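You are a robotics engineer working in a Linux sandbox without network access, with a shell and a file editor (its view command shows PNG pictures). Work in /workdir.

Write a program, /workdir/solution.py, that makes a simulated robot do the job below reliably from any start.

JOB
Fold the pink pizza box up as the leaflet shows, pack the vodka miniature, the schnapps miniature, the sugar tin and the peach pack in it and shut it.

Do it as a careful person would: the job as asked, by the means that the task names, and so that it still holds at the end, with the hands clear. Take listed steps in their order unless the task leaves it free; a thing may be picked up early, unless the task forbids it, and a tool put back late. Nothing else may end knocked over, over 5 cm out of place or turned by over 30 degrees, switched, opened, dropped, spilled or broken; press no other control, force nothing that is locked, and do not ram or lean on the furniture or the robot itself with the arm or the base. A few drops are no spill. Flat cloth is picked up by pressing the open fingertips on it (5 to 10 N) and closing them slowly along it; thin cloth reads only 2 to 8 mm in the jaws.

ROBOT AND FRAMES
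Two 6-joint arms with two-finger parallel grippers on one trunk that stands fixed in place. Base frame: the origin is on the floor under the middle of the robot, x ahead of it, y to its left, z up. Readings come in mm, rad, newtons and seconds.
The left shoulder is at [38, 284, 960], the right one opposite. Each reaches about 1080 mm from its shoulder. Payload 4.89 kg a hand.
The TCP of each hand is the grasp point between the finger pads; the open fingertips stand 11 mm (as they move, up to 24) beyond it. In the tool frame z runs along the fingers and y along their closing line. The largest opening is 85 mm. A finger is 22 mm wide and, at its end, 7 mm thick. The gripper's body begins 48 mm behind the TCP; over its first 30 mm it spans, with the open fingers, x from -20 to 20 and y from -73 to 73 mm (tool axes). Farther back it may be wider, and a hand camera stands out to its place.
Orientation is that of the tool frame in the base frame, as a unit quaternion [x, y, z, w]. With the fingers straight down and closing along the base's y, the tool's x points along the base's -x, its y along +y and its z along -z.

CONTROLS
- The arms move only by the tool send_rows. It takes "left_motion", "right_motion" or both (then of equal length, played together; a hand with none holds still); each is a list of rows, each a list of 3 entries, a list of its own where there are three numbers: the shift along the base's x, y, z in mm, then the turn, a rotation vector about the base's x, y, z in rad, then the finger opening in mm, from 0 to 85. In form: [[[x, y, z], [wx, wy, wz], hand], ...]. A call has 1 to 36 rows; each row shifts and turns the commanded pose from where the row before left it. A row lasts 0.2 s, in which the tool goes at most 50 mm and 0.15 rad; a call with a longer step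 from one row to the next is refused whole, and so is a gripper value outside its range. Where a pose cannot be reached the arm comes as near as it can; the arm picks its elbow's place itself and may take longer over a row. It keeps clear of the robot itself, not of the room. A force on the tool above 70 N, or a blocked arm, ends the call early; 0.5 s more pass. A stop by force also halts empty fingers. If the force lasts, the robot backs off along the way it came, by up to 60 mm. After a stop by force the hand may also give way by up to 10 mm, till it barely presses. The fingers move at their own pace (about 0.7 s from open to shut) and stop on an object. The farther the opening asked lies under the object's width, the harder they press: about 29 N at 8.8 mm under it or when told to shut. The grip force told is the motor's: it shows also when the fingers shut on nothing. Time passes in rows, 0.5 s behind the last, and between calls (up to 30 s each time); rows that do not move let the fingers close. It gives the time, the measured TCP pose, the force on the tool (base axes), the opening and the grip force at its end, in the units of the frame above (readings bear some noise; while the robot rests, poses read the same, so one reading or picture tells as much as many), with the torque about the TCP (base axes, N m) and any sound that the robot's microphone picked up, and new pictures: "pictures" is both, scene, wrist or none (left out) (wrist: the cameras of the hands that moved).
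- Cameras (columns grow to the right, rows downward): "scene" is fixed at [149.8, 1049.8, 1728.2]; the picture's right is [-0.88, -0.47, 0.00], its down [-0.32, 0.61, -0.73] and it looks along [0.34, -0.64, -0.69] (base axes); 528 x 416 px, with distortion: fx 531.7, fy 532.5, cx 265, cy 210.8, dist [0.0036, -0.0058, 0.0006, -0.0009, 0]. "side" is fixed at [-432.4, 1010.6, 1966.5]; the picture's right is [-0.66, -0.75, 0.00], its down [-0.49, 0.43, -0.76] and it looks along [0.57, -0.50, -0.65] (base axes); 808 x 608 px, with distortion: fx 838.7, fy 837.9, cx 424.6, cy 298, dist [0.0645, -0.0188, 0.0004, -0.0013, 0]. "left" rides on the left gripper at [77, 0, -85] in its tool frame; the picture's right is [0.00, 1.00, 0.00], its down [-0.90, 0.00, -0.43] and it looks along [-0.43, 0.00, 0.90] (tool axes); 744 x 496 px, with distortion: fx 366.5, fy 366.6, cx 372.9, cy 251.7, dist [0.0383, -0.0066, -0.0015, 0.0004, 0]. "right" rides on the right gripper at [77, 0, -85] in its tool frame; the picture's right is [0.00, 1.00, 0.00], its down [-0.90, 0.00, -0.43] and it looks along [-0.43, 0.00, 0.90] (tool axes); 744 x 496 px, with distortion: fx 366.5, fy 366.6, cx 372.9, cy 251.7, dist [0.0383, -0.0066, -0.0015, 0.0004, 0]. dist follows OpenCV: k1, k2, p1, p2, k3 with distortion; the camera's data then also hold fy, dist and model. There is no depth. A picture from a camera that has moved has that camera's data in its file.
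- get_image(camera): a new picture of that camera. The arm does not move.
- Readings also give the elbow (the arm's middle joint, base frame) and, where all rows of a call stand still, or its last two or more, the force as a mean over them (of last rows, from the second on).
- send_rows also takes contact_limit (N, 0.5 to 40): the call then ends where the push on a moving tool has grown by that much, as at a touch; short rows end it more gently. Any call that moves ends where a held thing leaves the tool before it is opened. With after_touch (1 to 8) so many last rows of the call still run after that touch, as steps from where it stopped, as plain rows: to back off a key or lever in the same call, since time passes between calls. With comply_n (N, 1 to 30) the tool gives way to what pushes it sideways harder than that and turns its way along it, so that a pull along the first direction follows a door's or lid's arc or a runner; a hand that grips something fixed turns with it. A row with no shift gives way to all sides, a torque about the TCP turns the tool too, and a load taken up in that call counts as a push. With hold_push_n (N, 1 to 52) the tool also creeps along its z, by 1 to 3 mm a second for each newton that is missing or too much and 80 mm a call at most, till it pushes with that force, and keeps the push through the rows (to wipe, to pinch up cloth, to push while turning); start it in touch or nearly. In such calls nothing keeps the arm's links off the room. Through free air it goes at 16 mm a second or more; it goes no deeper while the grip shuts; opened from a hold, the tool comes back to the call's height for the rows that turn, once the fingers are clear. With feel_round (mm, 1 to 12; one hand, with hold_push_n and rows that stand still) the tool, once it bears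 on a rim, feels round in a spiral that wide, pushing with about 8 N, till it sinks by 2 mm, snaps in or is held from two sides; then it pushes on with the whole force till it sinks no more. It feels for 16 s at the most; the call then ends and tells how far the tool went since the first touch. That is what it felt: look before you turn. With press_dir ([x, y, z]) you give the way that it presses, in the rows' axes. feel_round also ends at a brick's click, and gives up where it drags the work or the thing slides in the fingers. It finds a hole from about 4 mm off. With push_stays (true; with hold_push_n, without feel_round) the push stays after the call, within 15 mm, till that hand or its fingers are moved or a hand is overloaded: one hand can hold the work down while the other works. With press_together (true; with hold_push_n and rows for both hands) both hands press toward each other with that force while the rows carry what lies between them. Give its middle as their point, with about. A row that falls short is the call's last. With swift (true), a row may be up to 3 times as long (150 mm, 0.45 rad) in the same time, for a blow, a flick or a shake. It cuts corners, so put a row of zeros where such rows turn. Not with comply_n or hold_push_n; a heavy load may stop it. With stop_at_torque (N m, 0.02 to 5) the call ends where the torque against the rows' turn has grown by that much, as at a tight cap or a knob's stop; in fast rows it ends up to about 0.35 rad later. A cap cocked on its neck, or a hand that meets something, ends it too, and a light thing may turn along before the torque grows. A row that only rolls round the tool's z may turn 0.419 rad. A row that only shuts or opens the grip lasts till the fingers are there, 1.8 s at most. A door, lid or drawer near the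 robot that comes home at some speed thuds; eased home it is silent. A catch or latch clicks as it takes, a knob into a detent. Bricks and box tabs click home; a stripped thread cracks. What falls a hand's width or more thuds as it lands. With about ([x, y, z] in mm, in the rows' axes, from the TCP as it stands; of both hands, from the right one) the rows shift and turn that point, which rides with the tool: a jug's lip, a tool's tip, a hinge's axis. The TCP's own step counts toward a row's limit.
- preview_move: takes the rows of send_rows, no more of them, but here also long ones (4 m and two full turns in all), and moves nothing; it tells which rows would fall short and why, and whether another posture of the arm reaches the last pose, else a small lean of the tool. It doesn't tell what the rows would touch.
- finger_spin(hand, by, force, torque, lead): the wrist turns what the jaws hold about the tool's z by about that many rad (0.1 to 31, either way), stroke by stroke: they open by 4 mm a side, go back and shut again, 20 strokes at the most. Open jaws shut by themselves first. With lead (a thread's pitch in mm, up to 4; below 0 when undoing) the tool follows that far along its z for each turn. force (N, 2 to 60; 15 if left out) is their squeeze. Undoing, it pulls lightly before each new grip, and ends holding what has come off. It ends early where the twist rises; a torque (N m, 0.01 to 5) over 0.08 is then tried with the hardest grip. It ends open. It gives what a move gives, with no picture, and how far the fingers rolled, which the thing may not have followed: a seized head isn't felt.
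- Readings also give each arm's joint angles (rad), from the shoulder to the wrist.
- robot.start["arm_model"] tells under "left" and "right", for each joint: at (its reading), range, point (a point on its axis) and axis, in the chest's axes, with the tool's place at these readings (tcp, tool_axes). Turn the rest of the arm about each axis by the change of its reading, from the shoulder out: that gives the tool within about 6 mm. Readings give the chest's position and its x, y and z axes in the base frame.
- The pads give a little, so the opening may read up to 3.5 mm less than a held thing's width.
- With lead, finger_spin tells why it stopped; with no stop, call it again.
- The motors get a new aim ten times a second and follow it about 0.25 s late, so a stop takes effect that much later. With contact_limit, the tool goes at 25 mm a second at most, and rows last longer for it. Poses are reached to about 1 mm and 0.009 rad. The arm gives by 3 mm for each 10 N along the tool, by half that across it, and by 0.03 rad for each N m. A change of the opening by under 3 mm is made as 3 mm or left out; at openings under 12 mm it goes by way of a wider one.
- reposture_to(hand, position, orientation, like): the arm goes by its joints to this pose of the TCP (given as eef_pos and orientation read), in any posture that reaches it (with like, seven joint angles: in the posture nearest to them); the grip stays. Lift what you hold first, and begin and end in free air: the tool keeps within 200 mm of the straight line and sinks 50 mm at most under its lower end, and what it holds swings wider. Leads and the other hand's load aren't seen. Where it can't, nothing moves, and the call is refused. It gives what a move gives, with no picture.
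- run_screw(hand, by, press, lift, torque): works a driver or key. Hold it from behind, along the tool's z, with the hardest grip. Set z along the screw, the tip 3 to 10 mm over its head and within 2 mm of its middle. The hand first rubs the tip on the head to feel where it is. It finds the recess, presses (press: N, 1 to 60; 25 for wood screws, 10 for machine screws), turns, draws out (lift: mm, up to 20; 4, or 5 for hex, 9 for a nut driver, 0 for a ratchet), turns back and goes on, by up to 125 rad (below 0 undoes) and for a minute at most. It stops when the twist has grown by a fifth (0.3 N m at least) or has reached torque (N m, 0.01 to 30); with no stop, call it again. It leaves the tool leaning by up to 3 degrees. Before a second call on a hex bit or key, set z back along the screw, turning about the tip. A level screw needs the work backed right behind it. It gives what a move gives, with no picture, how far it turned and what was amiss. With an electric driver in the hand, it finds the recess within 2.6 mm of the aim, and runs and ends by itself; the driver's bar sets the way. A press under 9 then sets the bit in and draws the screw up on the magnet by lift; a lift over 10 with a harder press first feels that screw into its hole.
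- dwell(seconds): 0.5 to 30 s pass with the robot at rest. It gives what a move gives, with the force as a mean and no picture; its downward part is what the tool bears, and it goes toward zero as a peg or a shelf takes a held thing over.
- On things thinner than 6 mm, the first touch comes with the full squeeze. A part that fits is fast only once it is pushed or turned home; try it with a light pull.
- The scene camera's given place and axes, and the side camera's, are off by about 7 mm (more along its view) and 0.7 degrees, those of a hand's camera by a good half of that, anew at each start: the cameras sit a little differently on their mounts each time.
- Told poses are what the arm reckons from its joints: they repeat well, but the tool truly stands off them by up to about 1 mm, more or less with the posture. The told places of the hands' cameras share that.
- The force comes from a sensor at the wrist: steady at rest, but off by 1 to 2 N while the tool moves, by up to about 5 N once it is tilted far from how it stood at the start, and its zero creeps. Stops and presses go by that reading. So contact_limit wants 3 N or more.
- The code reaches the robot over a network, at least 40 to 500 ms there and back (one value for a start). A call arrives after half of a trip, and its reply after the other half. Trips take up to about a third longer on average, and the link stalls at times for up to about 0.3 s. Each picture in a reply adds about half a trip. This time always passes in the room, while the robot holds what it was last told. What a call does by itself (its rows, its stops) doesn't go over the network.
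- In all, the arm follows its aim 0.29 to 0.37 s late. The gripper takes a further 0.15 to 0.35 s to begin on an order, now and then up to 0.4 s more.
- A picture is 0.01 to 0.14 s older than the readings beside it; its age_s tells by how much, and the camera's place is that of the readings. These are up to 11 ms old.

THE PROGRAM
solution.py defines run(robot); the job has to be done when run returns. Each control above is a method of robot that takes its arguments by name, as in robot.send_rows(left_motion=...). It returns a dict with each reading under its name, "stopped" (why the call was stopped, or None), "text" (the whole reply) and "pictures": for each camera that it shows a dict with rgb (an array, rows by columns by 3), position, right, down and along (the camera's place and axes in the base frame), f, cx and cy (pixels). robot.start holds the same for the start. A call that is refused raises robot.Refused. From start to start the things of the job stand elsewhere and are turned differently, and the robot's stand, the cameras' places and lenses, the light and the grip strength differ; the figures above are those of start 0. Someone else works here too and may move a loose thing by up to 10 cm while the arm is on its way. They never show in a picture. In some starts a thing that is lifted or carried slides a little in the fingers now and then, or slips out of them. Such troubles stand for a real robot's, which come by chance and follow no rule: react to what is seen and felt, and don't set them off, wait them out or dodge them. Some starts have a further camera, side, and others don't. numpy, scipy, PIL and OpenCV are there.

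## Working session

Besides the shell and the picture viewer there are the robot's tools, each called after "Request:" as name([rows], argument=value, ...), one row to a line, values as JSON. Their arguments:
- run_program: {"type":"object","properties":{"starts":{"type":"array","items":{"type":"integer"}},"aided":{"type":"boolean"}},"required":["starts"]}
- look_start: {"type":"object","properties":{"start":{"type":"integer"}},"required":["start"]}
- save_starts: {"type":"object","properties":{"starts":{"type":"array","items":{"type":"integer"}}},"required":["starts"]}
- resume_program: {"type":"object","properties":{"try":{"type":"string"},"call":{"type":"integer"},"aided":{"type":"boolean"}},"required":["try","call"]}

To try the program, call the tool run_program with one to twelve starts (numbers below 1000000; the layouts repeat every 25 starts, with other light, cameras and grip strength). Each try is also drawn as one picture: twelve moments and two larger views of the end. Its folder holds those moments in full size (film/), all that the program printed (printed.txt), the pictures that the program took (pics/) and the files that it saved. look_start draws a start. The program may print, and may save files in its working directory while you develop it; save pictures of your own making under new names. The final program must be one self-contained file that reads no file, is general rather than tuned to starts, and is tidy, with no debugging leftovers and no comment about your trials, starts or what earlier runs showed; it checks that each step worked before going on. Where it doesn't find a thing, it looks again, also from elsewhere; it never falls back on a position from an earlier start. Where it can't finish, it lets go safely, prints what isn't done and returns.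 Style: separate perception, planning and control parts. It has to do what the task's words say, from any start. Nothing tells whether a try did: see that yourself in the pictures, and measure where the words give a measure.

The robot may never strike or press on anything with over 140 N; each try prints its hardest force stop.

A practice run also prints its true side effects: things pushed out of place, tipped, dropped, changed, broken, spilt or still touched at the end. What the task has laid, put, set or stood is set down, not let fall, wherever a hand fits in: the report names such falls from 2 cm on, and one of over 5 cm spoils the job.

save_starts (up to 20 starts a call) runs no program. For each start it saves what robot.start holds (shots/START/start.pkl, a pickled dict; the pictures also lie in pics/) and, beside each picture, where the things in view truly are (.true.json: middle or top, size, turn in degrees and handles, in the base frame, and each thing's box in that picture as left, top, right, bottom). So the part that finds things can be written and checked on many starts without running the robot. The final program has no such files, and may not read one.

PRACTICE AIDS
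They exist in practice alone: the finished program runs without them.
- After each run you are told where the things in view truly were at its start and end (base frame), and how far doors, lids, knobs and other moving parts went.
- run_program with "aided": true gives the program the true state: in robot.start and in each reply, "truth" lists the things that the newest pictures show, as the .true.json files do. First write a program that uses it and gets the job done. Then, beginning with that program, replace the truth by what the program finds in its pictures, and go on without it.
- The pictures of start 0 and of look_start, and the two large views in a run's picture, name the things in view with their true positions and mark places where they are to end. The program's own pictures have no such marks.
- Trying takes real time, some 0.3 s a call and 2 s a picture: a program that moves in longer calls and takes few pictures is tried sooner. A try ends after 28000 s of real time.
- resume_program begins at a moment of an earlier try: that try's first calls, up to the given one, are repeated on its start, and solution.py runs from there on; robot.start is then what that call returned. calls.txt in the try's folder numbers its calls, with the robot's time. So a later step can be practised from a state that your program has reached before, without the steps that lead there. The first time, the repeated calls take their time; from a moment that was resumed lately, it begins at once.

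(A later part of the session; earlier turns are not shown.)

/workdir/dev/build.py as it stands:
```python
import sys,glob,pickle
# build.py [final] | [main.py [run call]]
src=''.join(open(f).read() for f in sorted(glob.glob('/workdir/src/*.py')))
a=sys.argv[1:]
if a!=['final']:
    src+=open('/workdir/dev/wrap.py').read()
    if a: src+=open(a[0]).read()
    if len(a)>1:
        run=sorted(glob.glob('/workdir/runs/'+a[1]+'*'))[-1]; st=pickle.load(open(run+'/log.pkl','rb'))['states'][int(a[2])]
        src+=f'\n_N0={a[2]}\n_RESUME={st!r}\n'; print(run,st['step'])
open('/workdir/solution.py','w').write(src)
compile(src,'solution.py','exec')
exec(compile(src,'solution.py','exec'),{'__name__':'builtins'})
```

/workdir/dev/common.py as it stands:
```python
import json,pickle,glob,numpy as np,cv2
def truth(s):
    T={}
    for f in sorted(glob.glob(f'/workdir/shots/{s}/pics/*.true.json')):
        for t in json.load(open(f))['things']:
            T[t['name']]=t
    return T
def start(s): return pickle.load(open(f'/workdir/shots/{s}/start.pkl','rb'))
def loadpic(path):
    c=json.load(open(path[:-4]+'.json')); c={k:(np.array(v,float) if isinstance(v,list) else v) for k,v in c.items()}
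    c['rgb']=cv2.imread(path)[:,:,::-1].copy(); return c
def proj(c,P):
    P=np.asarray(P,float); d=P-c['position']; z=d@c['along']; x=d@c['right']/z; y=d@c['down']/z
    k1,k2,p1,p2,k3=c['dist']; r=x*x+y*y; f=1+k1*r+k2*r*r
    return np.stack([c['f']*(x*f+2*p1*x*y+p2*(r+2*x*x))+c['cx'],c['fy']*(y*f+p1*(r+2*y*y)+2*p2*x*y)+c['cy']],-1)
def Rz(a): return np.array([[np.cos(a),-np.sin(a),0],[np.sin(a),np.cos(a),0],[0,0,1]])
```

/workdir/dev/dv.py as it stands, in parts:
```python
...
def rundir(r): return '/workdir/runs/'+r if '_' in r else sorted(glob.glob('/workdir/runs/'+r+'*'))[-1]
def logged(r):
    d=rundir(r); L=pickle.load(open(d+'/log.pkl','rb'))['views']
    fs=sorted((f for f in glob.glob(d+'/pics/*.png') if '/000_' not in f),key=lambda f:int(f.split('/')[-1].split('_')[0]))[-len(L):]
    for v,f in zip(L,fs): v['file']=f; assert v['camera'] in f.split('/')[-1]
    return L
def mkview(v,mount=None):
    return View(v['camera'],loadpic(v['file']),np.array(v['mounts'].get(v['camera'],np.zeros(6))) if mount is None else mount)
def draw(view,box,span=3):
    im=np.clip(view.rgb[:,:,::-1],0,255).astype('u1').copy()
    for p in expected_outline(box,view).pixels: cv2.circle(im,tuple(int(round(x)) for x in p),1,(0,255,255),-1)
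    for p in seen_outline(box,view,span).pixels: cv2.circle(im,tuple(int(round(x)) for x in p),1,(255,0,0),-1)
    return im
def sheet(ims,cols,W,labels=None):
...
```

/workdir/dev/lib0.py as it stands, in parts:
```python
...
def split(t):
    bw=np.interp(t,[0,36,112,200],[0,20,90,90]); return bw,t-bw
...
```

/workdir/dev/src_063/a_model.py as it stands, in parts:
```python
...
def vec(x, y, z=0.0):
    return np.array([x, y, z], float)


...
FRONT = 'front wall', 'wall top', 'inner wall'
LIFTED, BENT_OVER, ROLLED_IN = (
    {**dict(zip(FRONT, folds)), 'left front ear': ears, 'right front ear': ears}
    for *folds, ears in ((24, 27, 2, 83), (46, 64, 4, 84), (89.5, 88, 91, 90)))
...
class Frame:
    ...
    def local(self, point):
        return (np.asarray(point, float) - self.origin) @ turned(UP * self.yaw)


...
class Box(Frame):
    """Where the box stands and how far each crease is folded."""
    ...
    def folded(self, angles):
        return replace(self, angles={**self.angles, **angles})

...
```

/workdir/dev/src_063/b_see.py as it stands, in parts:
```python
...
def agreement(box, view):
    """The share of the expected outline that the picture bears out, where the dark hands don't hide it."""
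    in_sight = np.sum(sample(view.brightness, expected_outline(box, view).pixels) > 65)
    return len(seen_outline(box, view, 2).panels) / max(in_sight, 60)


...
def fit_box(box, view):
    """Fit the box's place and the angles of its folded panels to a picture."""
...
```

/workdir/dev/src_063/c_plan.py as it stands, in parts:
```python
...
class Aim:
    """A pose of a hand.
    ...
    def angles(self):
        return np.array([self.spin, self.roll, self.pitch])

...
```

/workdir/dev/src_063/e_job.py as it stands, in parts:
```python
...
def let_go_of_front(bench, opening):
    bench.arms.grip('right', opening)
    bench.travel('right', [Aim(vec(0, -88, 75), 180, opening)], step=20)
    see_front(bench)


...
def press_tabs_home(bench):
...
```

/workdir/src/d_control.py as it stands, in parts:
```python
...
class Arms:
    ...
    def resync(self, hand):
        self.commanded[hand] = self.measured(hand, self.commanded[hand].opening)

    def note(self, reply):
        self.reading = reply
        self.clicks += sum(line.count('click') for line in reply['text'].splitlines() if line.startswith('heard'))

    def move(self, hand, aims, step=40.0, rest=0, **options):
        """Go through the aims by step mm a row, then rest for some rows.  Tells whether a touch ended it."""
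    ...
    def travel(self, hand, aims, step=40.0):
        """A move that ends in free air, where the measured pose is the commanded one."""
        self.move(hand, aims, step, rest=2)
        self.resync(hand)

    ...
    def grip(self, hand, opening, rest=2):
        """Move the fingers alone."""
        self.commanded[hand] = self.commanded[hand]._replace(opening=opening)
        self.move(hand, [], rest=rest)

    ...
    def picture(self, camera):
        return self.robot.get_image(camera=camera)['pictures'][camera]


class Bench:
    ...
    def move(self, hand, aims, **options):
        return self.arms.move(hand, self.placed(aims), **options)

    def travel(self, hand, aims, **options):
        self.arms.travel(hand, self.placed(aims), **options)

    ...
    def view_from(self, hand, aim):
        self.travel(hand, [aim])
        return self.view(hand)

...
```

```bash
cd /workdir/dev && cat dry.py; timeout 500 python3 dry.py 2>&1 | cut -c1-330
```

```text
from dv import *
import dv,sys
from scipy.spatial.distance import cdist
W=pickle.load(open('/workdir/dev/walls.pkl','rb'))
def spheres(hand,tcp,R,w):
    sp,ro,pi=tool_angles(R); aim=Aim(tcp,sp,w,None,ro,pi); aim=aim.shifted(R@aim.tip()); side=1 if hand=='left' else -1
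    S=SHOULDERS[hand]; e=forearm_end(hand,aim); d=e-S; D=np.linalg.norm(d); n=heading(azimuth_of(d)+90); up=np.cross(d/D,n)
    a=(425**2-392**2+D*D)/(2*D); el=S+d/D*a+up*np.sqrt(max(425**2-a*a,0)); o=-side*n; z=R[:,2]; wr=tcp-242*z; j5=e+134*o; l=(wr-j5)/100
    C=[(S+138*o,el+138*o,56),(el+160*o,el-10*o,58),(el,e,42),(e-5*o,j5,42),(j5-20*l,wr,42),(wr-20*z,tcp-110*z,42),(tcp-70*z+(46+w/10)*R[:,1],tcp-70*z-(46+w/10)*R[:,1],19),(tcp+R@vec(77,25,-95),tcp+R@vec(77,-25,-95),20)]
    C+=[(aim.point+s*(w/2+5)*R[:,1]-8*z,aim.point+s*(w/2+12)*R[:,1]-50*z,12) for s in(1,-1)]
    j6=np.degrees(np.arctan2(np.cross(-l,R[:,0])@-z,-l@R[:,0]))
    return np.concatenate([np.c_[np.linspace(p,q,k),[r]*k,[i]*k] for i,(p,q,r) in enumerate(C) for k in[int(np.linalg.norm(p-q)/25)+2]]),D,j6
NAMES='upper elbow fore w1 w2 w3 knuck cam fing fing'.split()
class Fake:
    def __init__(s,i):
        s.start=start(i); s.i=i; s.st={h:[np.array(s.start[h+'_eef_pos']),Rotation.from_quat(s.start[h+'_orientation']).as_matrix(),85.] for h in HANDS}; s.worst={}; s.t=0
        s.sp={h:spheres(h,*s.st[h])[0] for h in HANDS}
        t=truth(i)['pink pizza box']; s.box=Box(vec(*t['centre'][:2],740),t['yaw'])
    def rec(s,k,v,what):
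        if v<s.worst.get(k,(1e9,))[0]: s.worst[k]=(round(v),what)
    def reply(s,text='',stopped=None):
        o=dict(text=text+'\nheard: click, click',stopped=stopped)
        for h,(p,R,w) in s.st.items(): o.update({h+'_eef_pos':p,h+'_orientation':Rotation.from_matrix(R).as_quat(),h+'_force':np.zeros(3),h+'_grip_width':max(w,2),h+'_finger_force':20*(sys._getframe(1).f_locals.get('tag','').startswith(('pack>','make_room>grip')) and not 'see_th' in sys._getframe(1).f_locals['tag'] and w!=36)})
        return o
    def dwell(s,seconds): s.t+=seconds; return s.reply()
    def send_rows(s,**kw):
        f=sys._getframe(1); names=[]
        while f:
            if f.f_code.co_name not in('move','travel','<module>','<listcomp>'): names.append(f"{f.f_code.co_name}:{f.f_lineno-f.f_code.co_firstlineno}")
            f=f.f_back
        tag=names[-1].split(':')[0]+'>'+'<'.join(names[:2]); full=s.title+'>'+names[0]
        for h in HANDS:
            rows=kw.get(h+'_motion',[]); st=s.st[h]; other=HANDS[h=='left']
            if kw.get('contact_limit')==3: rows=rows[:len(rows)//2]
            for k,(d,w,g) in enumerate(rows):
                assert np.linalg.norm(d)<=50 and np.linalg.norm(w)<=.15 and 0<=g<=85,(tag,d,w,g)
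                st[0]=st[0]+d; st[1]=Rotation.from_rotvec(w).as_matrix()@st[1]; st[2]=g; s.t+=.2
                if k%2 and k<len(rows)-1: continue
                a,D,j6=spheres(h,*st); s.sp[h]=a; b=s.sp[other]
                M=cdist(a[:,:3],b[:,:3])-a[:,3:4]-b[:,3]; u,v=np.unravel_index(M.argmin(),M.shape)
                s.rec('arm '+s.title,M.min(),f'{full} {h[0]}{NAMES[int(a[u,4])]}-{NAMES[int(b[v,4])]}')
                s.rec('reach',(816-D)*4,full); s.rec('j6',(175-abs(j6))*3,full); s.rec('near',D-170,full)
                s.rec('wall',(a[:,:3]@W[s.i][0]-W[s.i][1]-a[:,3]).min()+10,full)
        s.t+=.75
        return s.reply('as much as was asked','x') if kw.get('contact_limit',9)<5 else s.reply()

def one(i):
    f=Fake(i); b=Bench(f); T=truth(i); out=[]
    b.view=lambda c:None; b.arms.holds=lambda h:sys._getframe(1).f_code.co_name!='park'
    def look(h,a,ch=(),slack=0): b.travel(h,[a]); return b.box.angles
    b.look=look; b.find_box=look; b.box_seen_in_place=lambda:False; ft=b.fingertips; b.fingertips=lambda h:sys._getframe(1).f_locals['aim'].point if 'aim' in sys._getframe(1).f_locals else ft(h)
    things={n:Thing(vec(*T[n]['centre'][:2],740),T[n]['yaw']+90,n) for n in GOODS}
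    dv.find_things=lambda *a:dict(things); dv.find_wall=lambda v,t:Wall(W[i][0],W[i][1]+(float(__import__('os').environ.get('E',0)) if len(v)==3 else 0))
    def sl(bench,thing,top,shift): SL(bench,thing,top,shift); things[thing.name]=bench.things[thing.name]; out.append(f'SLIDE {thing.name[:4]} {shift[:2]}')
    dv.slide=sl
    def ap(bench,name): r=AP(bench,name); things.pop(name); out.append(f'p{r[0].pitch}'); return r
    dv.approach=ap
    def ml(bench): bench.travel("right",[LID_LOOKOUT]); return bench.box.angles["lid"]+bench.box.angles["back wall"]
    dv.measure_lid=ml
    def rd(bench): RD(bench); bench.box=bench.box.folded({'inner wall':40}); RD(bench)  # FROM_BEHIND
    dv.roll_down=rd
    dv.search_box=lambda *a:f.box; dv.calibrate=lambda *a:(replace(f.box,origin=f.box.origin.copy()),{}); AG=iter([0]*6); dv.agreement=lambda *a:next(AG,1)
    try:
        for f.title,step,*args in STEPS: step(b,*args); b.clear_hands()
    except Failure as e: out.append(f'FAIL {f.title} {e}')
    return f"{i} {round(f.t)} {' '.join(out)} {[(k.split()[0],)+v for k,v in f.worst.items() if v[0]<16]}"
RD=dv.roll_down; SL=dv.slide; AP=dv.approach
from multiprocessing import Pool
for r in Pool(4).imap(one,[int(x) for x in sys.argv[1:]] or range(25)): print(r)
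0 887 p0 p0 p10 p0 [('arm', 11, 'fold the left wing>park:9 rcam-w2')]
1 925 p10 p0 p5 SLIDE peac [-37.6  13.7] p25 [('arm', 15, 'fold the left wing>park:9 rcam-w2')]
2 923 p25 p0 p20 p0 []
3 909 p0 p10 p20 p5 []
4 930 p0 p0 SLIDE suga [-37.6  13.7] p30 p25 []
5 897 p0 p0 p15 p20 [('arm', 15, 'fold the left wing>park:9 rcam-w2')]
6 905 p0 p0 p15 p15 [('arm', 11, 'fold the left wing>park:9 rcam-w2')]
7 918 SLIDE vodk [-6.9 39.4] p25 p0 p10 p10 [('arm', 14, 'fold the left wing>park:9 rcam-w2')]
8 913 p0 p0 p5 p5 [('arm', 11, 'fold the left wing>park:9 rcam-w2')]
9 907 p0 p10 p5 p30 []
10 902 p20 p5 p0 p5 []
11 917 p0 p10 p0 p5 [('arm', 10, 'fold the left wing>park:9 rcam-w2'), ('arm', 10, 'shut the lid>shut_lid:12 lcam-knuck')]
12 908 p5 p0 p20 p20 []
13 940 SLIDE vodk [-37.6  13.7] p25 p5 p10 SLIDE peac [-131.6   47.9] p20 []
14 906 p0 p5 p5 p30 [('arm', 8, 'shut the lid>shut_lid:13 lcam-knuck')]
15 907 p0 p0 p15 SLIDE peac [-37.6  13.7] p30 [('arm', 12, 'fold the left wing>park:9 rcam-w2')]
16 896 p0 p0 p15 p10 [('arm', 15, 'fold the left wing>park:9 rcam-w2')]
17 890 p0 p5 p15 p5 []
18 964 p0 p5 SLIDE suga [-20.  -34.6] p25 SLIDE peac [-103.4   37.6] p10 [('arm', 11, 'shut the lid>shut_lid:13 lcam-knuck')]
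19 912 p0 p0 p25 p10 []
20 929 p0 p5 SLIDE suga [-37.6  13.7] p25 p20 [('arm', 8, 'shut the lid>shut_lid:12 lcam-knuck')]
21 900 p0 p0 p10 p25 []
22 906 p0 p15 p25 p15 []
23 903 p0 p5 p25 p20 [('arm', 12, 'shut the lid>shut_lid:12 lcam-knuck')]
24 903 p0 p5 p20 p0 [('arm', 6, 'fold the left wing>park:9 rcam-w2')]
```

```bash
cd /workdir/dev && cat > scan.py <<'E'
import re,glob,sys,collections,numpy as np
runs=[d for p in sys.argv[1:] for d in sorted(glob.glob('/workdir/runs/'+p+'*')) if glob.glob(d+'/log.txt')]
num=r'(-?[\d.]+)'
P=re.compile(r'[LR]\[ ?'+num+' '+num+' '+num+r' ?\] p(-?\d+) g\S+ F\[ ?'+num+' '+num+' '+num)
Er=re.compile(r'err\[ ?'+num+' '+num+' '+num)
H=collections.defaultdict(list); T=collections.defaultdict(list)
for d in runs:
    L=open(d+'/log.txt').read().split('\n'); n=d.split('/')[-1].replace('_start',':')
    for i,l in enumerate(L):
        if l.startswith('   #'): step=l[5:].split(' cpu')[0]
        m=P.search(l)
        if not m: continue
        v=list(map(float,m.groups()))
        if ' hold:5' in l and P.search(L[i+2]):
            w=list(map(float,P.search(L[i+2]).groups())); e=list(map(float,Er.search(l).groups()))
            H[step].append((n,v[6],w[2]-e[2],e[0],e[1]))
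        if 'touch_down:3<catch' in l: T[step].append((round(v[2]-11*abs(np.sin(np.radians(v[3])))-2.6,1),n))
print(len(runs),'runs')
for s,r in H.items():
    a=np.array([x[1:] for x in r]); print(f'{s:26s} n{len(r)} Farr {a[:,0].min():.1f}..{np.sort(a[:,0])[-2]:.1f},{a[:,0].max():.1f} z {a[:,1].min():.1f}..{np.sort(a[:,1])[-2]:.1f},{a[:,1].max():.1f} ex {a[:,2].min():.1f}..{a[:,2].max():.1f} ey {a[:,3].min():.1f}..{a[:,3].max():.1f}', r[a[:,0].argmax()][0])
for s,r in T.items(): print(s,' '.join(f'{a}'+(f'({n})' if a<-1.2 else '') for a,n in sorted(r)))
E
python3 scan.py 05 06
```

```text
37 runs
fold the left side         n27 Farr -0.9..1.9,2.2 z 5.6..7.0,7.4 ex -1.7..2.1 ey -2.5..3.2 060:103
fold the right side        n27 Farr -0.8..1.3,2.3 z 5.6..7.4,7.5 ex -2.1..1.7 ey -1.5..1.8 058:54
fold the right front ear   n27 Farr -1.0..1.6,2.9 z 5.6..7.4,7.4 ex -2.3..1.5 ey -1.8..1.6 058:54
fold the left front ear    n27 Farr -2.0..1.6,2.8 z 6.4..7.7,8.1 ex -0.6..2.3 ey -1.0..5.8 060:103
lock the front wall        n30 Farr -1.5..1.6,2.5 z 6.3..7.7,7.9 ex -0.9..2.1 ey -1.4..65.4 060:103
fold the right back ear    n26 Farr -1.7..2.3,2.9 z 5.1..7.2,7.4 ex -2.2..1.4 ey -1.9..1.2 060:103
fold the left back ear     n27 Farr -0.8..2.6,13.2 z 5.3..7.5,13.2 ex -2.5..1.1 ey -1.6..3.5 064:210
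raise the back wall        n52 Farr -2.9..2.4,2.8 z 5.3..9.2,9.3 ex -2.7..2.3 ey -3.5..2.9 058:55
fold the right wing        n26 Farr -0.6..1.5,4.0 z 6.2..8.3,8.3 ex -1.3..3.5 ey 8.1..13.3 058:54
fold the left wing         n26 Farr -0.7..2.4,3.5 z 6.4..7.7,8.0 ex -1.2..1.3 ey 7.0..10.7 060:103
fold the flap              n26 Farr -1.3..1.6,1.7 z 5.2..7.3,7.4 ex -3.4..1.9 ey 4.6..11.3 058:54
shut the lid               n27 Farr -1.4..1.7,1.9 z 48.5..50.6,50.7 ex -2.7..1.8 ey -0.9..2.7 058:54
lock                       n10 Farr 0.0..0.7,0.7 z 7.1..7.2,7.2 ex -0.2..2.7 ey 0.2..63.5 055:32
fold the left side -1.2 -0.5 -0.1 -0.1 0.0 0.1 0.1 0.2 0.2 0.3 0.4 0.4 0.4 0.5 0.5 0.6 0.6 0.8 0.9 1.0 1.0 1.2 1.3 1.3 1.4 1.7 1.7
fold the right side 0.2 0.2 0.3 0.3 0.3 0.4 0.4 0.4 0.4 0.5 0.5 0.5 0.5 0.5 0.6 0.7 0.7 0.7 0.7 0.7 0.7 0.7 0.7 0.7 0.8 0.8 0.9
lock the front wall -1.5(051:39) -0.7 -0.3 -0.2 0.1 0.2 0.3 0.3 0.4 0.4 0.4 0.5 0.5 0.5 0.6 0.6 0.6 0.6 0.8 0.8 0.9 1.1 1.3 1.4 1.5 1.5 1.7 2.0
raise the back wall 0.2 0.3 0.3 0.3 0.4 0.4 0.5 0.5 0.5 0.6 0.6 0.6 0.7 0.7 0.7 0.7 0.7 0.8 0.8 0.8 0.8 0.8 0.9 0.9 1.0 1.1
fold the right wing 0.1 0.4 0.4 0.4 0.4 0.5 0.5 0.5 0.5 0.6 0.6 0.6 0.6 0.6 0.6 0.7 0.7 0.7 0.8 0.8 0.9 0.9 1.0 1.0 1.1 1.1
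fold the left wing -2.6(058:60) -2.6(060:123) -2.4(051:48) -2.3(060:115) -1.8(051:40) -1.7(051:47) -0.9 -0.7 -0.3 0.0 0.1 0.2 0.2 0.2 0.4 0.5 0.5 0.5 0.8 0.8 0.9 1.1 1.3 1.5 1.7 1.8
fold the flap -0.1 0.2 0.2 0.3 0.3 0.3 0.4 0.5 0.5 0.5 0.6 0.6 0.6 0.6 0.6 0.6 0.6 0.7 0.7 0.7 0.8 0.8 0.8 0.9 1.0 1.4
```

```bash
cd /workdir/dev && nproc && cat > t_agree.py <<'E'
from dv import *
import collections
from multiprocessing import Pool
cv2.setNumThreads(1)
runs=[d.split('/')[-1] for p in sys.argv[1:] for d in sorted(glob.glob('/workdir/runs/'+p+'*')) if glob.glob(d+'/log.pkl')]
def one(r):
    out=[]; steps={}
    for l in open(rundir(r)+'/log.txt'):
        if l.startswith('   #'): step=l[5:].split(' cpu')[0]
        elif l[0].isdigit(): steps[int(l.split()[0])]=step
    for v in logged(r):
        t=[x.split(':')[0] for x in v['tag']]
        if not any(k in t for k in ('find_box','measure_lid','look')): continue
        view=mkview(v); box=Box(np.array(v['origin']),v['yaw'],v['angles'])
        if 'measure_lid' in t: box=box.folded({k:v['true'][2][k] for k in('back wall','lid') if k in v['true'][2]})
        f=fit_box(box,view); e=f.local(v['true'][0])
        out.append((steps[v['n']].replace('fold the ','')+'/'+'<'.join(t[1:3]),agreement(f,view),e[0],e[1],v['true'][1]-f.yaw,r.replace('_start',':')+'#%d'%v['n']))
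    return out
S=collections.defaultdict(list)
for o in Pool(4).imap(one,runs):
    for k,*x in o: S[k if not k.startswith('pack') else 'pack/'+k.split('/')[1]].append(x)
for k,r in S.items():
    a=np.array([x[:4] for x in r]); s=np.sort(a[:,0])
    print(f'{k:52s} n{len(r):3d} agr {s[0]:.2f} {s[min(1,len(s)-1)]:.2f} med {np.median(s):.2f} ex {a[:,1].min():.1f}..{a[:,1].max():.1f} ey {a[:,2].min():.1f}..{a[:,2].max():.1f} yaw {np.abs(a[:,3]).max():.1f}',r[a[:,0].argmin()][4])
E
OMP_NUM_THREADS=1 OPENBLAS_NUM_THREADS=1 timeout 570 python3 t_agree.py 058 060 064
```

```text
2
left side/find_box<hold                              n 18 agr 0.88 0.89 med 0.94 ex -1.7..2.1 ey -2.5..3.2 yaw 0.5 058:69#32
left side/find_box<catch_edge                        n 18 agr 0.93 0.97 med 0.99 ex -0.6..0.8 ey -2.0..0.7 yaw 0.5 058:61#37
left side/look<fold_panel                            n 18 agr 0.50 0.52 med 0.74 ex -0.5..1.3 ey -1.9..1.1 yaw 0.5 064:211#49
right side/find_box<hold                             n 18 agr 0.83 0.85 med 0.94 ex -2.1..1.7 ey -1.5..1.8 yaw 0.7 058:61#53
right side/find_box<catch_edge                       n 18 agr 0.92 0.95 med 0.98 ex -0.7..1.6 ey -2.1..2.2 yaw 0.3 064:221#58
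right side/look<fold_panel                           n 18 agr 0.66 0.66 med 0.86 ex -0.9..1.4 ey -2.2..2.1 yaw 0.3 058:61#70
right front ear/find_box<hold                        n 18 agr 0.87 0.87 med 0.94 ex -2.3..1.5 ey -1.8..1.6 yaw 0.6 058:71#74
right front ear/look<fold_ear                        n 36 agr 0.74 0.75 med 0.91 ex -2.0..2.3 ey -2.4..2.4 yaw 0.5 060:123#88
left front ear/find_box<hold                         n 18 agr 0.80 0.80 med 0.88 ex -0.6..2.3 ey -1.0..5.8 yaw 0.3 058:51#92
left front ear/look<fold_ear                         n 36 agr 0.82 0.82 med 1.00 ex -0.6..1.6 ey -1.7..1.1 yaw 0.8 058:55#106
lock the front wall/find_box<hold                    n 18 agr 0.88 0.88 med 0.91 ex -0.9..2.1 ey -1.4..4.9 yaw 0.2 058:68#110
lock the front wall/find_box<catch_edge              n 18 agr 0.88 0.91 med 0.94 ex -0.5..1.6 ey -0.8..0.8 yaw 0.4 064:211#115
lock the front wall/look<see_front                   n 36 agr 0.68 0.70 med 0.85 ex -1.3..1.8 ey -2.9..1.9 yaw 0.5 058:60#140
right back ear/find_box<hold                         n 18 agr 0.78 0.80 med 0.89 ex -2.1..1.4 ey -1.0..2.1 yaw 0.4 064:210#148
right back ear/look<fold_ear                         n 36 agr 0.86 0.88 med 0.96 ex -0.9..2.0 ey -3.3..1.6 yaw 0.3 064:210#153
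left back ear/find_box<hold                          n 19 agr 0.77 0.81 med 0.91 ex -2.2..1.2 ey -1.1..4.3 yaw 0.6 064:210#171
left back ear/look<fold_ear                          n 36 agr 0.62 0.70 med 0.98 ex -2.8..1.8 ey -2.7..1.2 yaw 1.2 058:61#180
raise the back wall/find_box<hold                    n 36 agr 0.76 0.78 med 0.90 ex -2.4..1.8 ey -3.5..2.9 yaw 0.4 064:211#201
raise the back wall/find_box<catch_edge              n 18 agr 0.91 0.91 med 0.96 ex -1.1..1.3 ey -2.2..0.6 yaw 0.3 060:123#182
raise the back wall/find_box<raise_back_wall         n 18 agr 0.92 0.93 med 0.97 ex -0.4..1.3 ey -3.1..0.4 yaw 0.3 060:123#197
raise the back wall/measure_lid<raise_back_wall      n 18 agr 0.90 0.91 med 1.00 ex -2.5..1.9 ey -1.5..1.9 yaw 0.4 064:211#214
right wing/find_box<hold                             n 18 agr 0.55 0.71 med 0.90 ex -0.5..3.3 ey -1.5..2.4 yaw 0.5 058:61#215
right wing/find_box<catch_edge                       n 18 agr 0.66 0.67 med 0.75 ex -1.3..2.3 ey 6.8..11.5 yaw 0.6 060:103#222
right wing/look<fold_panel                           n 18 agr 0.89 0.90 med 0.95 ex -0.8..1.8 ey 7.5..11.6 yaw 0.6 058:69#232
left wing/find_box<hold                              n 18 agr 0.90 0.91 med 0.94 ex -1.3..1.2 ey -2.6..1.0 yaw 0.4 058:50#230
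left wing/find_box<catch_edge                        n 18 agr 0.73 0.74 med 0.82 ex -2.2..2.9 ey 8.0..10.4 yaw 0.4 060:123#235
left wing/look<fold_panel                            n 18 agr 0.79 0.80 med 0.89 ex -2.3..2.3 ey 7.3..10.7 yaw 0.5 058:57#248
flap/find_box<hold                                   n 39 agr 0.25 0.28 med 0.41 ex -3.5..4.4 ey -6.1..2.7 yaw 2.3 058:61#259
flap/find_box<catch_edge                             n 18 agr 0.69 0.73 med 0.89 ex -2.4..2.2 ey 6.6..10.4 yaw 0.4 058:71#261
flap/look<fold_panel                                 n 18 agr 0.68 0.69 med 0.87 ex -2.0..0.7 ey 6.6..10.8 yaw 0.3 058:71#272
pack/find_box<pack                                   n149 agr 0.60 0.63 med 0.76 ex -4.8..1.9 ey -2.4..3.9 yaw 0.9 058:68#284
shut the lid/measure_lid<shut_lid                    n 36 agr 0.83 0.91 med 1.02 ex -4.3..2.1 ey -1.2..2.7 yaw 0.5 058:51#397
shut the lid/find_box<hold                           n 18 agr 0.91 0.92 med 0.98 ex -6.6..2.0 ey -0.6..2.0 yaw 0.4 064:221#372
make room for the lid/find_box<make_room             n  9 agr 0.85 0.90 med 0.92 ex -0.5..1.6 ey -1.3..2.1 yaw 0.5 058:51#147
pack/find_box<approach                               n  7 agr 0.72 0.73 med 0.78 ex -4.1..-2.0 ey -0.8..2.8 yaw 0.6 058:68#374
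pack/find_box<put_down                               n 28 agr 0.55 0.55 med 0.76 ex -3.2..2.1 ey -5.8..6.2 yaw 1.1 058:68#296
```

```bash
cd /workdir/dev && python3 - <<'E'
from dv import *
ims=[];lab=[]
for r,n in (('064_start221',None),('058_start61',215)):
    L=logged(r)
    v=[v for v in L if (v['n']==n if n else 'fold_flap' in ' '.join(v['tag']))][0]
    view=mkview(v); box=Box(np.array(v['origin']),v['yaw'],v['angles']); f=fit_box(box,view)
    ims.append(draw(view,f,2)); lab.append(f"{r} {v['n']} {agreement(f,view):.2f}")
    print({k:round(a) for k,a in f.angles.items()})
sheet(ims,2,720,lab)
E
```

```text
{'left side': 95, 'left front ear': 90, 'left back ear': 92, 'right side': 88, 'right front ear': 90, 'right back ear': 93, 'front wall': 90, 'wall top': 88, 'inner wall': 91, 'back wall': 32, 'lid': 14, 'flap': 23, 'floor': 0, 'right wing': 110, 'left wing': 96}
{'left side': 90, 'left front ear': 90, 'left back ear': 92, 'right side': 82, 'right front ear': 90, 'right back ear': 92, 'front wall': 90, 'wall top': 88, 'inner wall': 91, 'back wall': 40, 'lid': 2, 'flap': 18}
```

View /workdir/dev/m.png

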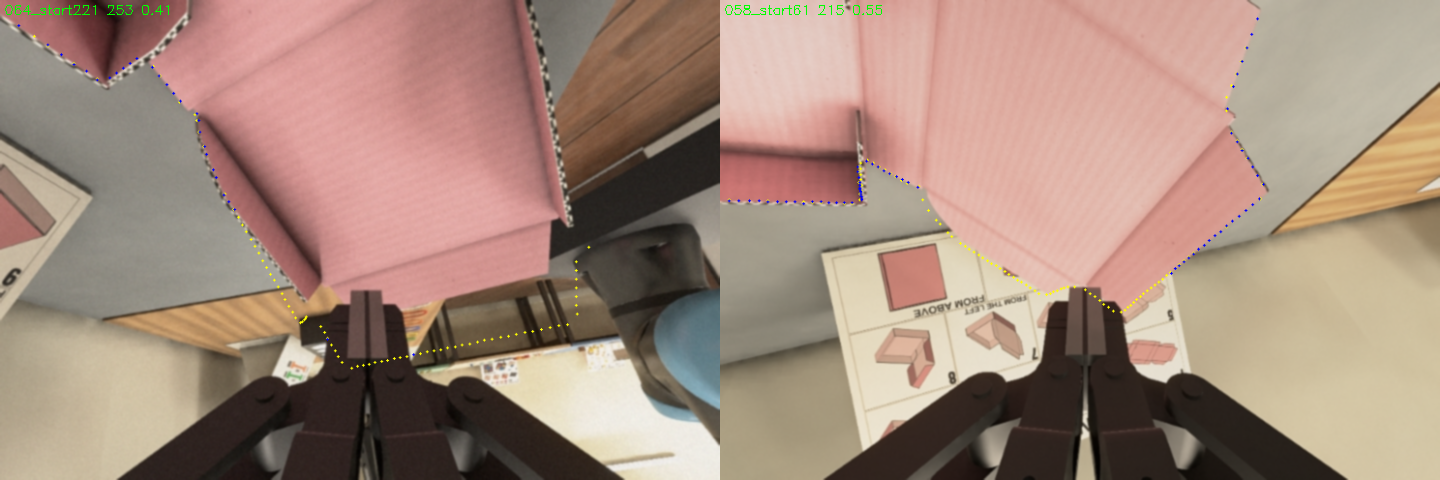

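```bash
cd /workdir/dev && python3 - <<'E'
from dv import *
for d in sorted(glob.glob('/workdir/runs/058*')+glob.glob('/workdir/runs/06[04]*')):
    r=d.split('/')[-1]; out=[]; last=None
    for v in logged(r):
        t=[x.split(':')[0] for x in v['tag']]
        if 'fold_on_lid' in t and 'find_box' in t:
            k='hold' if 'hold' in t else 'catch'
            if k==last: continue
            last=k; A=v['true'][2]; a=v['angles']
            out.append(f"[{A['back wall']:.0f}+{A['lid']:.0f} m{a['back wall']:.0f}+{a['lid']:.0f}" if k=='hold' else f"tilt{v['T']['pink pizza box']['tilt']} m{a['floor']:.0f}]")
    print(r,*out)
E
cd /workdir; grep -n "" runs/063_start211/calls.txt | sed -n 108,250p | cut -d: -f2 | tr '\n' ';' | sed 's/send_rows/m/g; s/get_image/PIC/g; s/\.[0-9] s / /g'
```

```text
058_start50 [36+7 m38+6 tilt32 m34] [29+4 m38+6 tilt31 m34] [28+4 m38+6 tilt31 m34]
058_start51 [36+7 m36+7 tilt32 m33] [29+4 m36+7 tilt31 m33] [28+4 m36+7 tilt30 m33]
058_start54 [36+7 m36+7 tilt32 m33] [28+4 m36+7 tilt31 m33] [28+4 m36+7 tilt30 m33]
058_start55 [36+7 m36+7 tilt32 m33] [29+4 m36+7 tilt31 m33] [28+4 m36+7 tilt31 m33]
058_start57 [36+7 m37+6 tilt32 m33] [29+4 m37+6 tilt31 m33] [28+4 m37+6 tilt30 m33]
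058_start60 [36+7 m37+6 tilt32 m33] [29+4 m37+6 tilt31 m33] [28+4 m37+6 tilt30 m33]
058_start61 [36+7 m36+6 tilt31 m33] [28+4 m36+6 tilt30 m33] [28+4 m36+6 tilt30 m33]
058_start63 [36+7 m37+6 tilt32 m33] [29+4 m37+6 tilt31 m33] [28+4 m37+6 tilt31 m33]
058_start66 [36+7 m36+7 tilt32 m33] [29+4 m36+7 tilt31 m33] [28+4 m36+7 tilt30 m33]
058_start68 [36+7 m37+6 tilt32 m33] [29+4 m37+6 tilt31 m33] [28+4 m37+6 tilt30 m33]
058_start69 [36+7 m35+8 tilt31 m33] [28+4 m35+8 tilt31 m33] [28+4 m35+8 tilt31 m33]
058_start71 [36+7 m37+6 tilt32 m33] [29+4 m37+6 tilt31 m33] [28+4 m37+6 tilt30 m33]
060_start103 [36+7 m36+7 tilt32 m33] [28+4 m36+7 tilt30 m33] [28+4 m36+7 tilt30 m33]
060_start115 [36+7 m36+6 tilt31 m32] [28+4 m36+6 tilt30 m32] [28+4 m36+6 tilt30 m32]
060_start123 [36+7 m37+7 tilt32 m34] [29+4 m37+7 tilt31 m34] [28+4 m37+7 tilt31 m34]
064_start210 [36+7 m36+7 tilt31 m32] [28+4 m36+7 tilt30 m32] [28+4 m36+7 tilt30 m32]
064_start211 [36+7 m36+6 tilt32 m32] [28+4 m36+6 tilt31 m32] [28+4 m36+6 tilt30 m32]
064_start221 [35+7 m36+6 tilt31 m32] [28+4 m36+6 tilt30 m32] [27+4 m36+6 tilt30 m32]
108 282 m;109 286 m;110 286 PIC;111 288 m;112 291 m;113 292 m;114 295 m;115 296 PIC;116 298 m;117 300 m;118 301 m;119 305 m;120 308 m;121 311 m;122 314 m;123 317 m;124 319 m;125 321 m;126 321 PIC;127 323 m;128 331 m;129 333 m;130 340 m;131 347 m;132 349 m;133 351 m;134 353 m;135 355 m;136 357 m;137 359 m;138 361 m;139 362 m;140 363 PIC;141 365 m;142 367 m;143 369 m;144 372 m;145 375 m;146 378 m;147 379 m;148 381 m;149 383 m;150 383 PIC;151 387 m;152 392 m;153 396 m;154 396 PIC;155 399 m;156 401 m;157 403 m;158 406 m;159 408 m;160 411 m;161 414 m;162 416 m;163 419 m;164 420 m;165 422 m;166 424 m;167 424 PIC;168 428 m;169 433 m;170 437 m;171 438 PIC;172 440 m;173 442 m;174 444 m;175 447 m;176 449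 m;177 452 m;178 455 m;179 458 m;180 461 m;181 462 m;182 464 m;183 465 m;184 466 PIC;185 470 m;186 475 m;187 479 m;188 479 PIC;189 482 m;190 484 m;191 485 m;192 489 m;193 491 m;194 493 m;195 496 m;196 499 m;197 502 m;198 503 m;199 505 m;200 507 m;201 507 PIC;202 511 m;203 516 m;204 520 m;205 520 PIC;206 523 m;207 525 m;208 527 m;209 530 m;210 532 m;211 535 m;212 538 m;213 541 m;214 543 m;215 545 m;216 546 m;217 548 m;218 548 PIC;219 553 m;220 558 m;221 562 m;222 562 PIC;223 564 m;224 567 m;225 568 m;226 572 m;227 578 m;228 579 m;229 586 m;230 588 m;231 590 m;232 592 m;233 594 m;234 596 m;235 598 m;236 598 PIC;237 600 m;238 602 m;239 605 m;240 609 m;241 614 m;242 618 m;243 618 PIC;244 621 m;245 622 m;246 625 m;247 627 m;248 629 m;249 630 m;250 631 PIC;
```

```bash
cd /workdir && awk '/^   #/{on=index($0,"lock the front")>0} on' runs/064_start211/log.txt | cut -c1-150 | tail -17; cat > dev/m_tabs.py <<'E'
def _main(bench):
    bench.box=bench.box.folded(ROLLED_IN)
    bench.arms.resync('right')
    _P.note(_P.start['text'].replace('\n',' | ')[:1200])
    try:
        let_go_of_front(bench, 30)
        press_tabs_home(bench)
    except Failure as e: print(e)
    bench.view_from('right', Aim(vec(-75,-60,70),180,85))
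    bench.view_from('right', Aim(vec(95,-60,70),180,85))
E
```

```text
128 331s roll_down:6<lock_front:5 R[0.2 -59.8 62. ] p0 g0.0 F[0. 0.9 6.1] err[0.9 1.1 -0.2]-0.2 LS=84 RS=83 LFE=98 RFE=98 FW=90 WT=62 IW=12
129 333s roll_down:6<lock_front:5 R[0.4 -59. 58.2] p0 g0.0 F[-0.3 1. 6.1] err[0.9 1.1 -0.2]-0.2 LS=85 RS=85 WT=68
130 340s roll_down:7<lock_front:5 R[0.8 -81.3 51.1] p-0 g54.1 F[-0.4 0.7 4.5] err[0.9 1.1 -0.2]-0.2 LS=88 RS=88 WT=80 IW=11
131 347s roll_down:8<lock_front:5 R[1.5 -83.1 20.2] p0 g20.1/18 F[2.4 0.9 6.8] err[0.9 1.1 -0.2]-0.2 LS=90 RS=90 LFE=90 RFE=90 FW=89 WT=97 IW=62
132 348s pinch_front:2<lock_front:6 R[1.6 -83.6 20.4] p0 g18.7/40 F[3.4 0.7 2.8] err[0.9 1.1 -0.2]-0.2 RS=89 WT=91 IW=71
133 351s press:2<press:1 R[1.1 -84.7 20.4] p0 g17.7/35 F[3.1 7.6 1.3] err[0.6 0.6 -0.2]-0.1 WT=85 IW=79
134 353s press:2<press:1 R[0.3 -89.2 21.4] p0 g9.5/28 F[4.6 10.6 0. ] err[0.1 -0.4 -0.2]-0.4 FW=90 WT=70 IW=110
135 355s press:2<press:1 R[0.3 -89.2 21.4] p0 g9.5/28 F[0.9 3.3 2.3] err[0.1 -0.6 -0.2]-0.5
136 357s grip:3<let_go_of_front:1 R[0.6 -90.3 22. ] p0 g30.3 F[0.1 0.1 0.1] err[0.1 -0.6 -0.2]-0.5 WT=76 IW=103
137 359s let_go_of_front:2<pinch_front:9 R[-0.2 -88.6 75.1] p-0 g30.3 F[0.5 -0.1 0.2] err[0.1 -0.6 -0.2]-0.5 WT=77 IW=102
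138 360s view_from:1<look:2 R[0.4 -109.9 130.4] p-0 g30.3 F[0. 0. -0.1] err[0.1 -0.4 -0.2]-0.4
139 0s view_from:2<look:2 PIC right err[0.1 -0.4 -0.2]-0.4
140 362s press_tabs_home:2<lock_front:7 R[0.1 -85.4 79.8] p0 g0.0 F[0.3 -0.3 0.2] err[0.1 1.3 -0.2]-0.4
141 364s press_tabs_home:3<lock_front:7 R[-0.1 -86.8 56. ] p-0 g0.0 F[-0.1 -0.1 0.5] err[0.1 1.3 -0.2]-0.4 IW=102
142 367s press:2<press:1 R[-0. -85.7 50.3] p0 g0.0 F[-5.6 -0. 22.9] ['heard: click, click'] err[0.1 1.3 -0.2]-0.4 WT=90 IW=89
143 371s park:9<clear_hands:3 R[-368.7 -181. 198. ] p0 g85.3 F[-0. 0.2 0.1] err[0.1 1.3 -0.2]-0.4
144 376s park:9<clear_hands:3 L[-215.1 574. 201.9] p0 g85.3 F[0.6 -1.3 -0.1] err[-0.5 1.9 -0.2]-0.4
```

```bash
cd /workdir && python3 dev/build.py dev/m_tabs.py 064_start211 135
```

```text
/workdir/runs/064_start211 lock_front:6
```

Request:
resume_program(try="063_start211", call=136, aided=true)

```text
start 211: the program ran to its end; ended at 388 s after 18 calls; force stops 0; side effects: kit box is still touched; picture: runs/065_start211/film.png
truly, at the start (base frame, mm): pink pizza box middle [732.0, 120.0, 741.0], turned 15.0 degrees; vodka miniature middle [783.0, -152.0, 750.0], turned -59.0 degrees; pink pizza box inside top [731.0, 121.0, 743.0], turned 15.0 degrees; schnapps miniature middle [826.0, -301.0, 750.0], turned -143.0 degrees; sugar tin middle [675.0, -139.0, 750.0], turned 44.0 degrees; peach pack middle [954.0, -156.0, 750.0], turned 143.0 degrees; pink pizza box left back ear middle [580.0, 199.0, 741.0], turned to 0.0 degrees (shut 90.0, open 0.0); pink pizza box left lid wing middle [560.0, 313.0, 741.0], turned to 0.0 degrees (shut 90.0, open 0.0); pink pizza box left side middle [610.0, 87.0, 741.0], turned to 0.0 degrees (shut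 90.0, open 0.0); pink pizza box back wall middle [702.0, 232.0, 741.0], turned to -0.0 degrees (shut 90.0, open 0.0); pink pizza box left front ear middle [640.0, -26.0, 741.0], turned to -0.0 degrees (shut 90.0, open 0.0); pink pizza box lid middle [673.0, 339.0, 741.0], turned to 0.0 degrees (shut 90.0, open 0.0); pink pizza box lid flap middle [646.0, 442.0, 741.0], turned to 0.0 degrees (shut 90.0, open 0.0); pink pizza box inner wall middle [776.0, -46.0, 741.0], turned to 0.0 degrees (shut 90.0, open 0.0); pink pizza box wall top middle [769.0, -20.0, 741.0], turned to -0.0 degrees (shut 90.0, open 0.0)
truly, at the end (base frame, mm): pink pizza box middle [731.0, 117.0, 741.0], turned 14.0 degrees; vodka miniature middle [783.0, -152.0, 750.0], turned -59.0 degrees; pink pizza box inside top [731.0, 119.0, 743.0], turned 14.0 degrees; schnapps miniature middle [826.0, -301.0, 750.0], turned -143.0 degrees; sugar tin middle [675.0, -139.0, 750.0], turned 44.0 degrees; peach pack middle [954.0, -156.0, 750.0], turned 143.0 degrees; pink pizza box right front ear middle [823.0, 49.0, 766.0], turned to 89.6 degrees (shut 90.0, open 0.0); pink pizza box back wall middle [703.0, 230.0, 741.0], turned to 0.0 degrees (shut 90.0, open 0.0); pink pizza box right side middle [830.0, 142.0, 766.0], turned to 89.1 degrees (shut 90.0, open 0.0); pink pizza box wall top middle [753.0, 31.0, 792.0], turned to 69.8 degrees (shut 90.0, open 0.0); pink pizza box inner wall middle [752.0, 35.0, 769.0], turned to 107.8 degrees (shut 90.0, open 0.0); pink pizza box front wall middle [754.0, 28.0, 766.0], turned to 89.7 degrees (shut 90.0, open 0.0); pink pizza box left side middle [633.0, 92.0, 766.0], turned to 89.9 degrees (shut 90.0, open 0.0); pink pizza box left back ear middle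 [597.0, 201.0, 766.0], turned to -17.5 degrees (shut 90.0, open 0.0); pink pizza box right back ear middle [808.0, 255.0, 766.0], turned to -13.9 degrees (shut 90.0, open 0.0); pink pizza box left front ear middle [683.0, 14.0, 766.0], turned to 89.6 degrees (shut 90.0, open 0.0)
truly, parts that move: pink pizza box left back ear turns from 90 (shut) to 0 (open) degrees: 0 at the start, -38.2 to 0 on the way, -17.5 at the end; pink pizza box left lid wing turns from 90 (shut) to 0 (open) degrees: 0 at the start, 0 to 0 on the way, 0 at the end; pink pizza box left side turns from 90 (shut) to 0 (open) degrees: 0 at the start, 0 to 149.1 on the way, 89.9 at the end; pink pizza box back wall turns from 90 (shut) to 0 (open) degrees: -0 at the start, -0 to -0 on the way, 0 at the end; pink pizza box left front ear turns from 90 (shut) to 0 (open) degrees: -0 at the start, -38.3 to 139.2 on the way, 89.6 at the end; pink pizza box lid turns from 90 (shut) to 0 (open) degrees: 0 at the start, 0 to 0 on the way, -0 at the end; pink pizza box lid flap turns from 90 (shut) to 0 (open) degrees: 0 at the start, 0 to 0 on the way, 0 at the end; pink pizza box inner wall turns from 90 (shut) to 0 (open) degrees: 0 at the start, 0 to 110.3 on the way, 107.8 at the end
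the tabs did not click
calls 153 cpu 0
```

```bash
cd /workdir && cut -c1-900 runs/065_start211/log.txt | head -1;  cut -c1-220 runs/065_start211/log.txt | tail -n +2
```

```text
   # time_s: 357.2 | left_eef_pos: [716.9, 168.6, 768.7] | left_orientation: [0.598, 0.768, -0.133, 0.187] | left_force: [1.1, -11.2, 38.9] | left_mean force: [1.31, -11.57, 38.95] | left_still pressing with: 40 | left_ft_torque: [-0.33, -0.08, 0.05] | left_grip_width: 0.0 | left_finger_force: 35.3 | left_joint angles: [0.021, 0.737, 0.0, 1.728, 2.616, 1.131, -1.267] | left_elbow: [345.1, 407.1, 1275.1] | right_eef_pos: [754.4, 29.5, 786.6] | right_orientation: [-0.127, 0.992, 0.0, -0.004] | right_force: [-1.8, 5.1, 0.2] | right_mean force: [-2.32, 5.93, -0.24] | right_ft_torque: [-0.05, 0.08, -0.31] | right_grip_width: 9.5 | right_finger_force: 34.4 | right_joint angles: [0.41, 1.009, 0.0, 0.976, 1.977, 1.567, 0.157] | right_elbow: [386.9, -270.1, 1186.1] | right joints allow a turn about the tool's z of: [2.793, -3.142] | chest position: [-0.6, -0.1, 959.8] | chest axes: [[1.0, 0.0, 0.
136 359s grip:3<let_go_of_front:1 R[-0.4 -93.2 23.1] p-0 g29.9 F[-0. -0.1 -0.2] err[-1. -4. -0.2]-0.6 LS=90 RS=89 LFE=90 RFE=90 LBE=-18 RBE=-14 FW=90 WT=70 IW=109 vodk[-18. -276. 10.]y16t0 schn[-14. -431. 10.]y292t0 suga
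137 361s let_go_of_front:2<_main:5 R[0.6 -89.5 76.3] p0 g29.9 F[0.2 -0.1 -0.1] err[-0.9 -3.6 -0.2]-0.4
138 363s view_from:1<look:2 R[0.2 -111. 130.2] p0 g29.9 F[-0.1 -0.2 -0.1] err[-0.9 -3.6 -0.2]-0.4
139 0s view_from:2<look:2 PIC right err[-0.9 -3.6 -0.2]-0.4
140 365s press_tabs_home:2<_main:6 R[0.6 -85.8 79.6] p0 g0.0 F[0.2 -0. 0.4] err[0.8 0.8 -0.2]-0.3
141 367s press_tabs_home:3<_main:6 R[-0.8 -85.5 56.7] p0 g0.0 F[0.1 -0.2 0.1] err[0.7 1. -0.2]-0.2
142 370s press:2<press:1 R[-0.4 -85.5 51.9] p0 g0.0 F[-4.2 -1.3 23.3] err[0.7 1.2 -0.2]-0.2
143 372s press:2<press:1 R[-0.3 -85.4 51.8] p0 g0.0 F[-6.4 -1.9 30.8] err[1. 1.4 -0.2]-0.3 IW=108
144 375s press:2<press:1 R[-0.2 -85.4 51.7] p0 g0.0 F[-8.7 -2.7 40. ] err[1. 1.4 -0.2]-0.3
145 378s press:2<press:1 R[-0.2 -85.3 51.7] p0 g0.0 F[-11.5 -3.3 49.5] err[1. 1.6 -0.2]-0.1
146 379s grip:3<let_go_of_front:1 R[-0.1 -85.3 51.7] p0 g0.0 F[-11.5 -3.3 49.4] err[1.2 1.5 -0.2]-0.0
147 381s let_go_of_front:2<press_tabs_home:11 R[0.3 -88.2 73. ] p-0 g0.0 F[-0.1 0.2 0. ] err[1.2 1.5 -0.2]-0.0
148 383s view_from:1<look:2 R[0.2 -110. 129.6] p-0 g29.9 F[0.1 -0.2 0.1] err[1.2 1.5 -0.2]-0.0
149 0s view_from:2<look:2 PIC right err[1.2 1.5 -0.2]-0.0
150 385s view_from:1<_main:8 R[-75.6 -60. 70.2] p-0 g84.7 F[0.3 -0.3 0.1] err[0.8 0.6 -0.2]+0.0
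151 0s view_from:2<_main:8 PIC right err[0.8 0.6 -0.2]+0.0
152 388s view_from:1<_main:9 R[95.4 -59.4 69.8] p5 g84.7 F[0. 0.1 -0.4] err[0.6 0.7 -0.2]-0.1
153 0s view_from:2<_main:9 PIC right err[0.6 0.7 -0.2]-0.1
```

```bash
cd /workdir && cat > dev/m_tabs.py <<'E'
def tab():
    T=_P.T; a=[T['pink pizza box '+k]['now'] for k in FRONT]; c=np.radians(np.cumsum(a))
    y=-91.5-np.array([49.2,6.7,50.6])@np.cos(c); z=1.5+np.array([49.2,6.7,50.6])@np.sin(c)
    _P.note(a,'tab %.2f %.2f'%(y,z),[T['pink pizza box '+k]['now'] for k in('left side','right side','left front ear','right front ear')])
def _main(bench):
    bench.box=bench.box.folded(ROLLED_IN)
    bench.arms.resync('right'); tab()
    bench.arms.grip('right',30); tab()
    let_go_of_front(bench, 30); tab()
    for k in range(3):
        bench.travel('right',[Aim(vec(0,-87,75),180,30),Aim(vec(0,-87,19),180,30)]); tab()
        bench.move('right',[Aim(vec(0,-87,19),180)],rest=5); tab()
        bench.arms.grip('right',30); tab()
        bench.travel('right',[Aim(vec(0,-87,75),180,30)])
    try: press_tabs_home(bench)
    except Failure as e: print(e)
    tab()
E
python3 dev/build.py dev/m_tabs.py 064_start211 135
```

```text
/workdir/runs/064_start211 lock_front:6
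```

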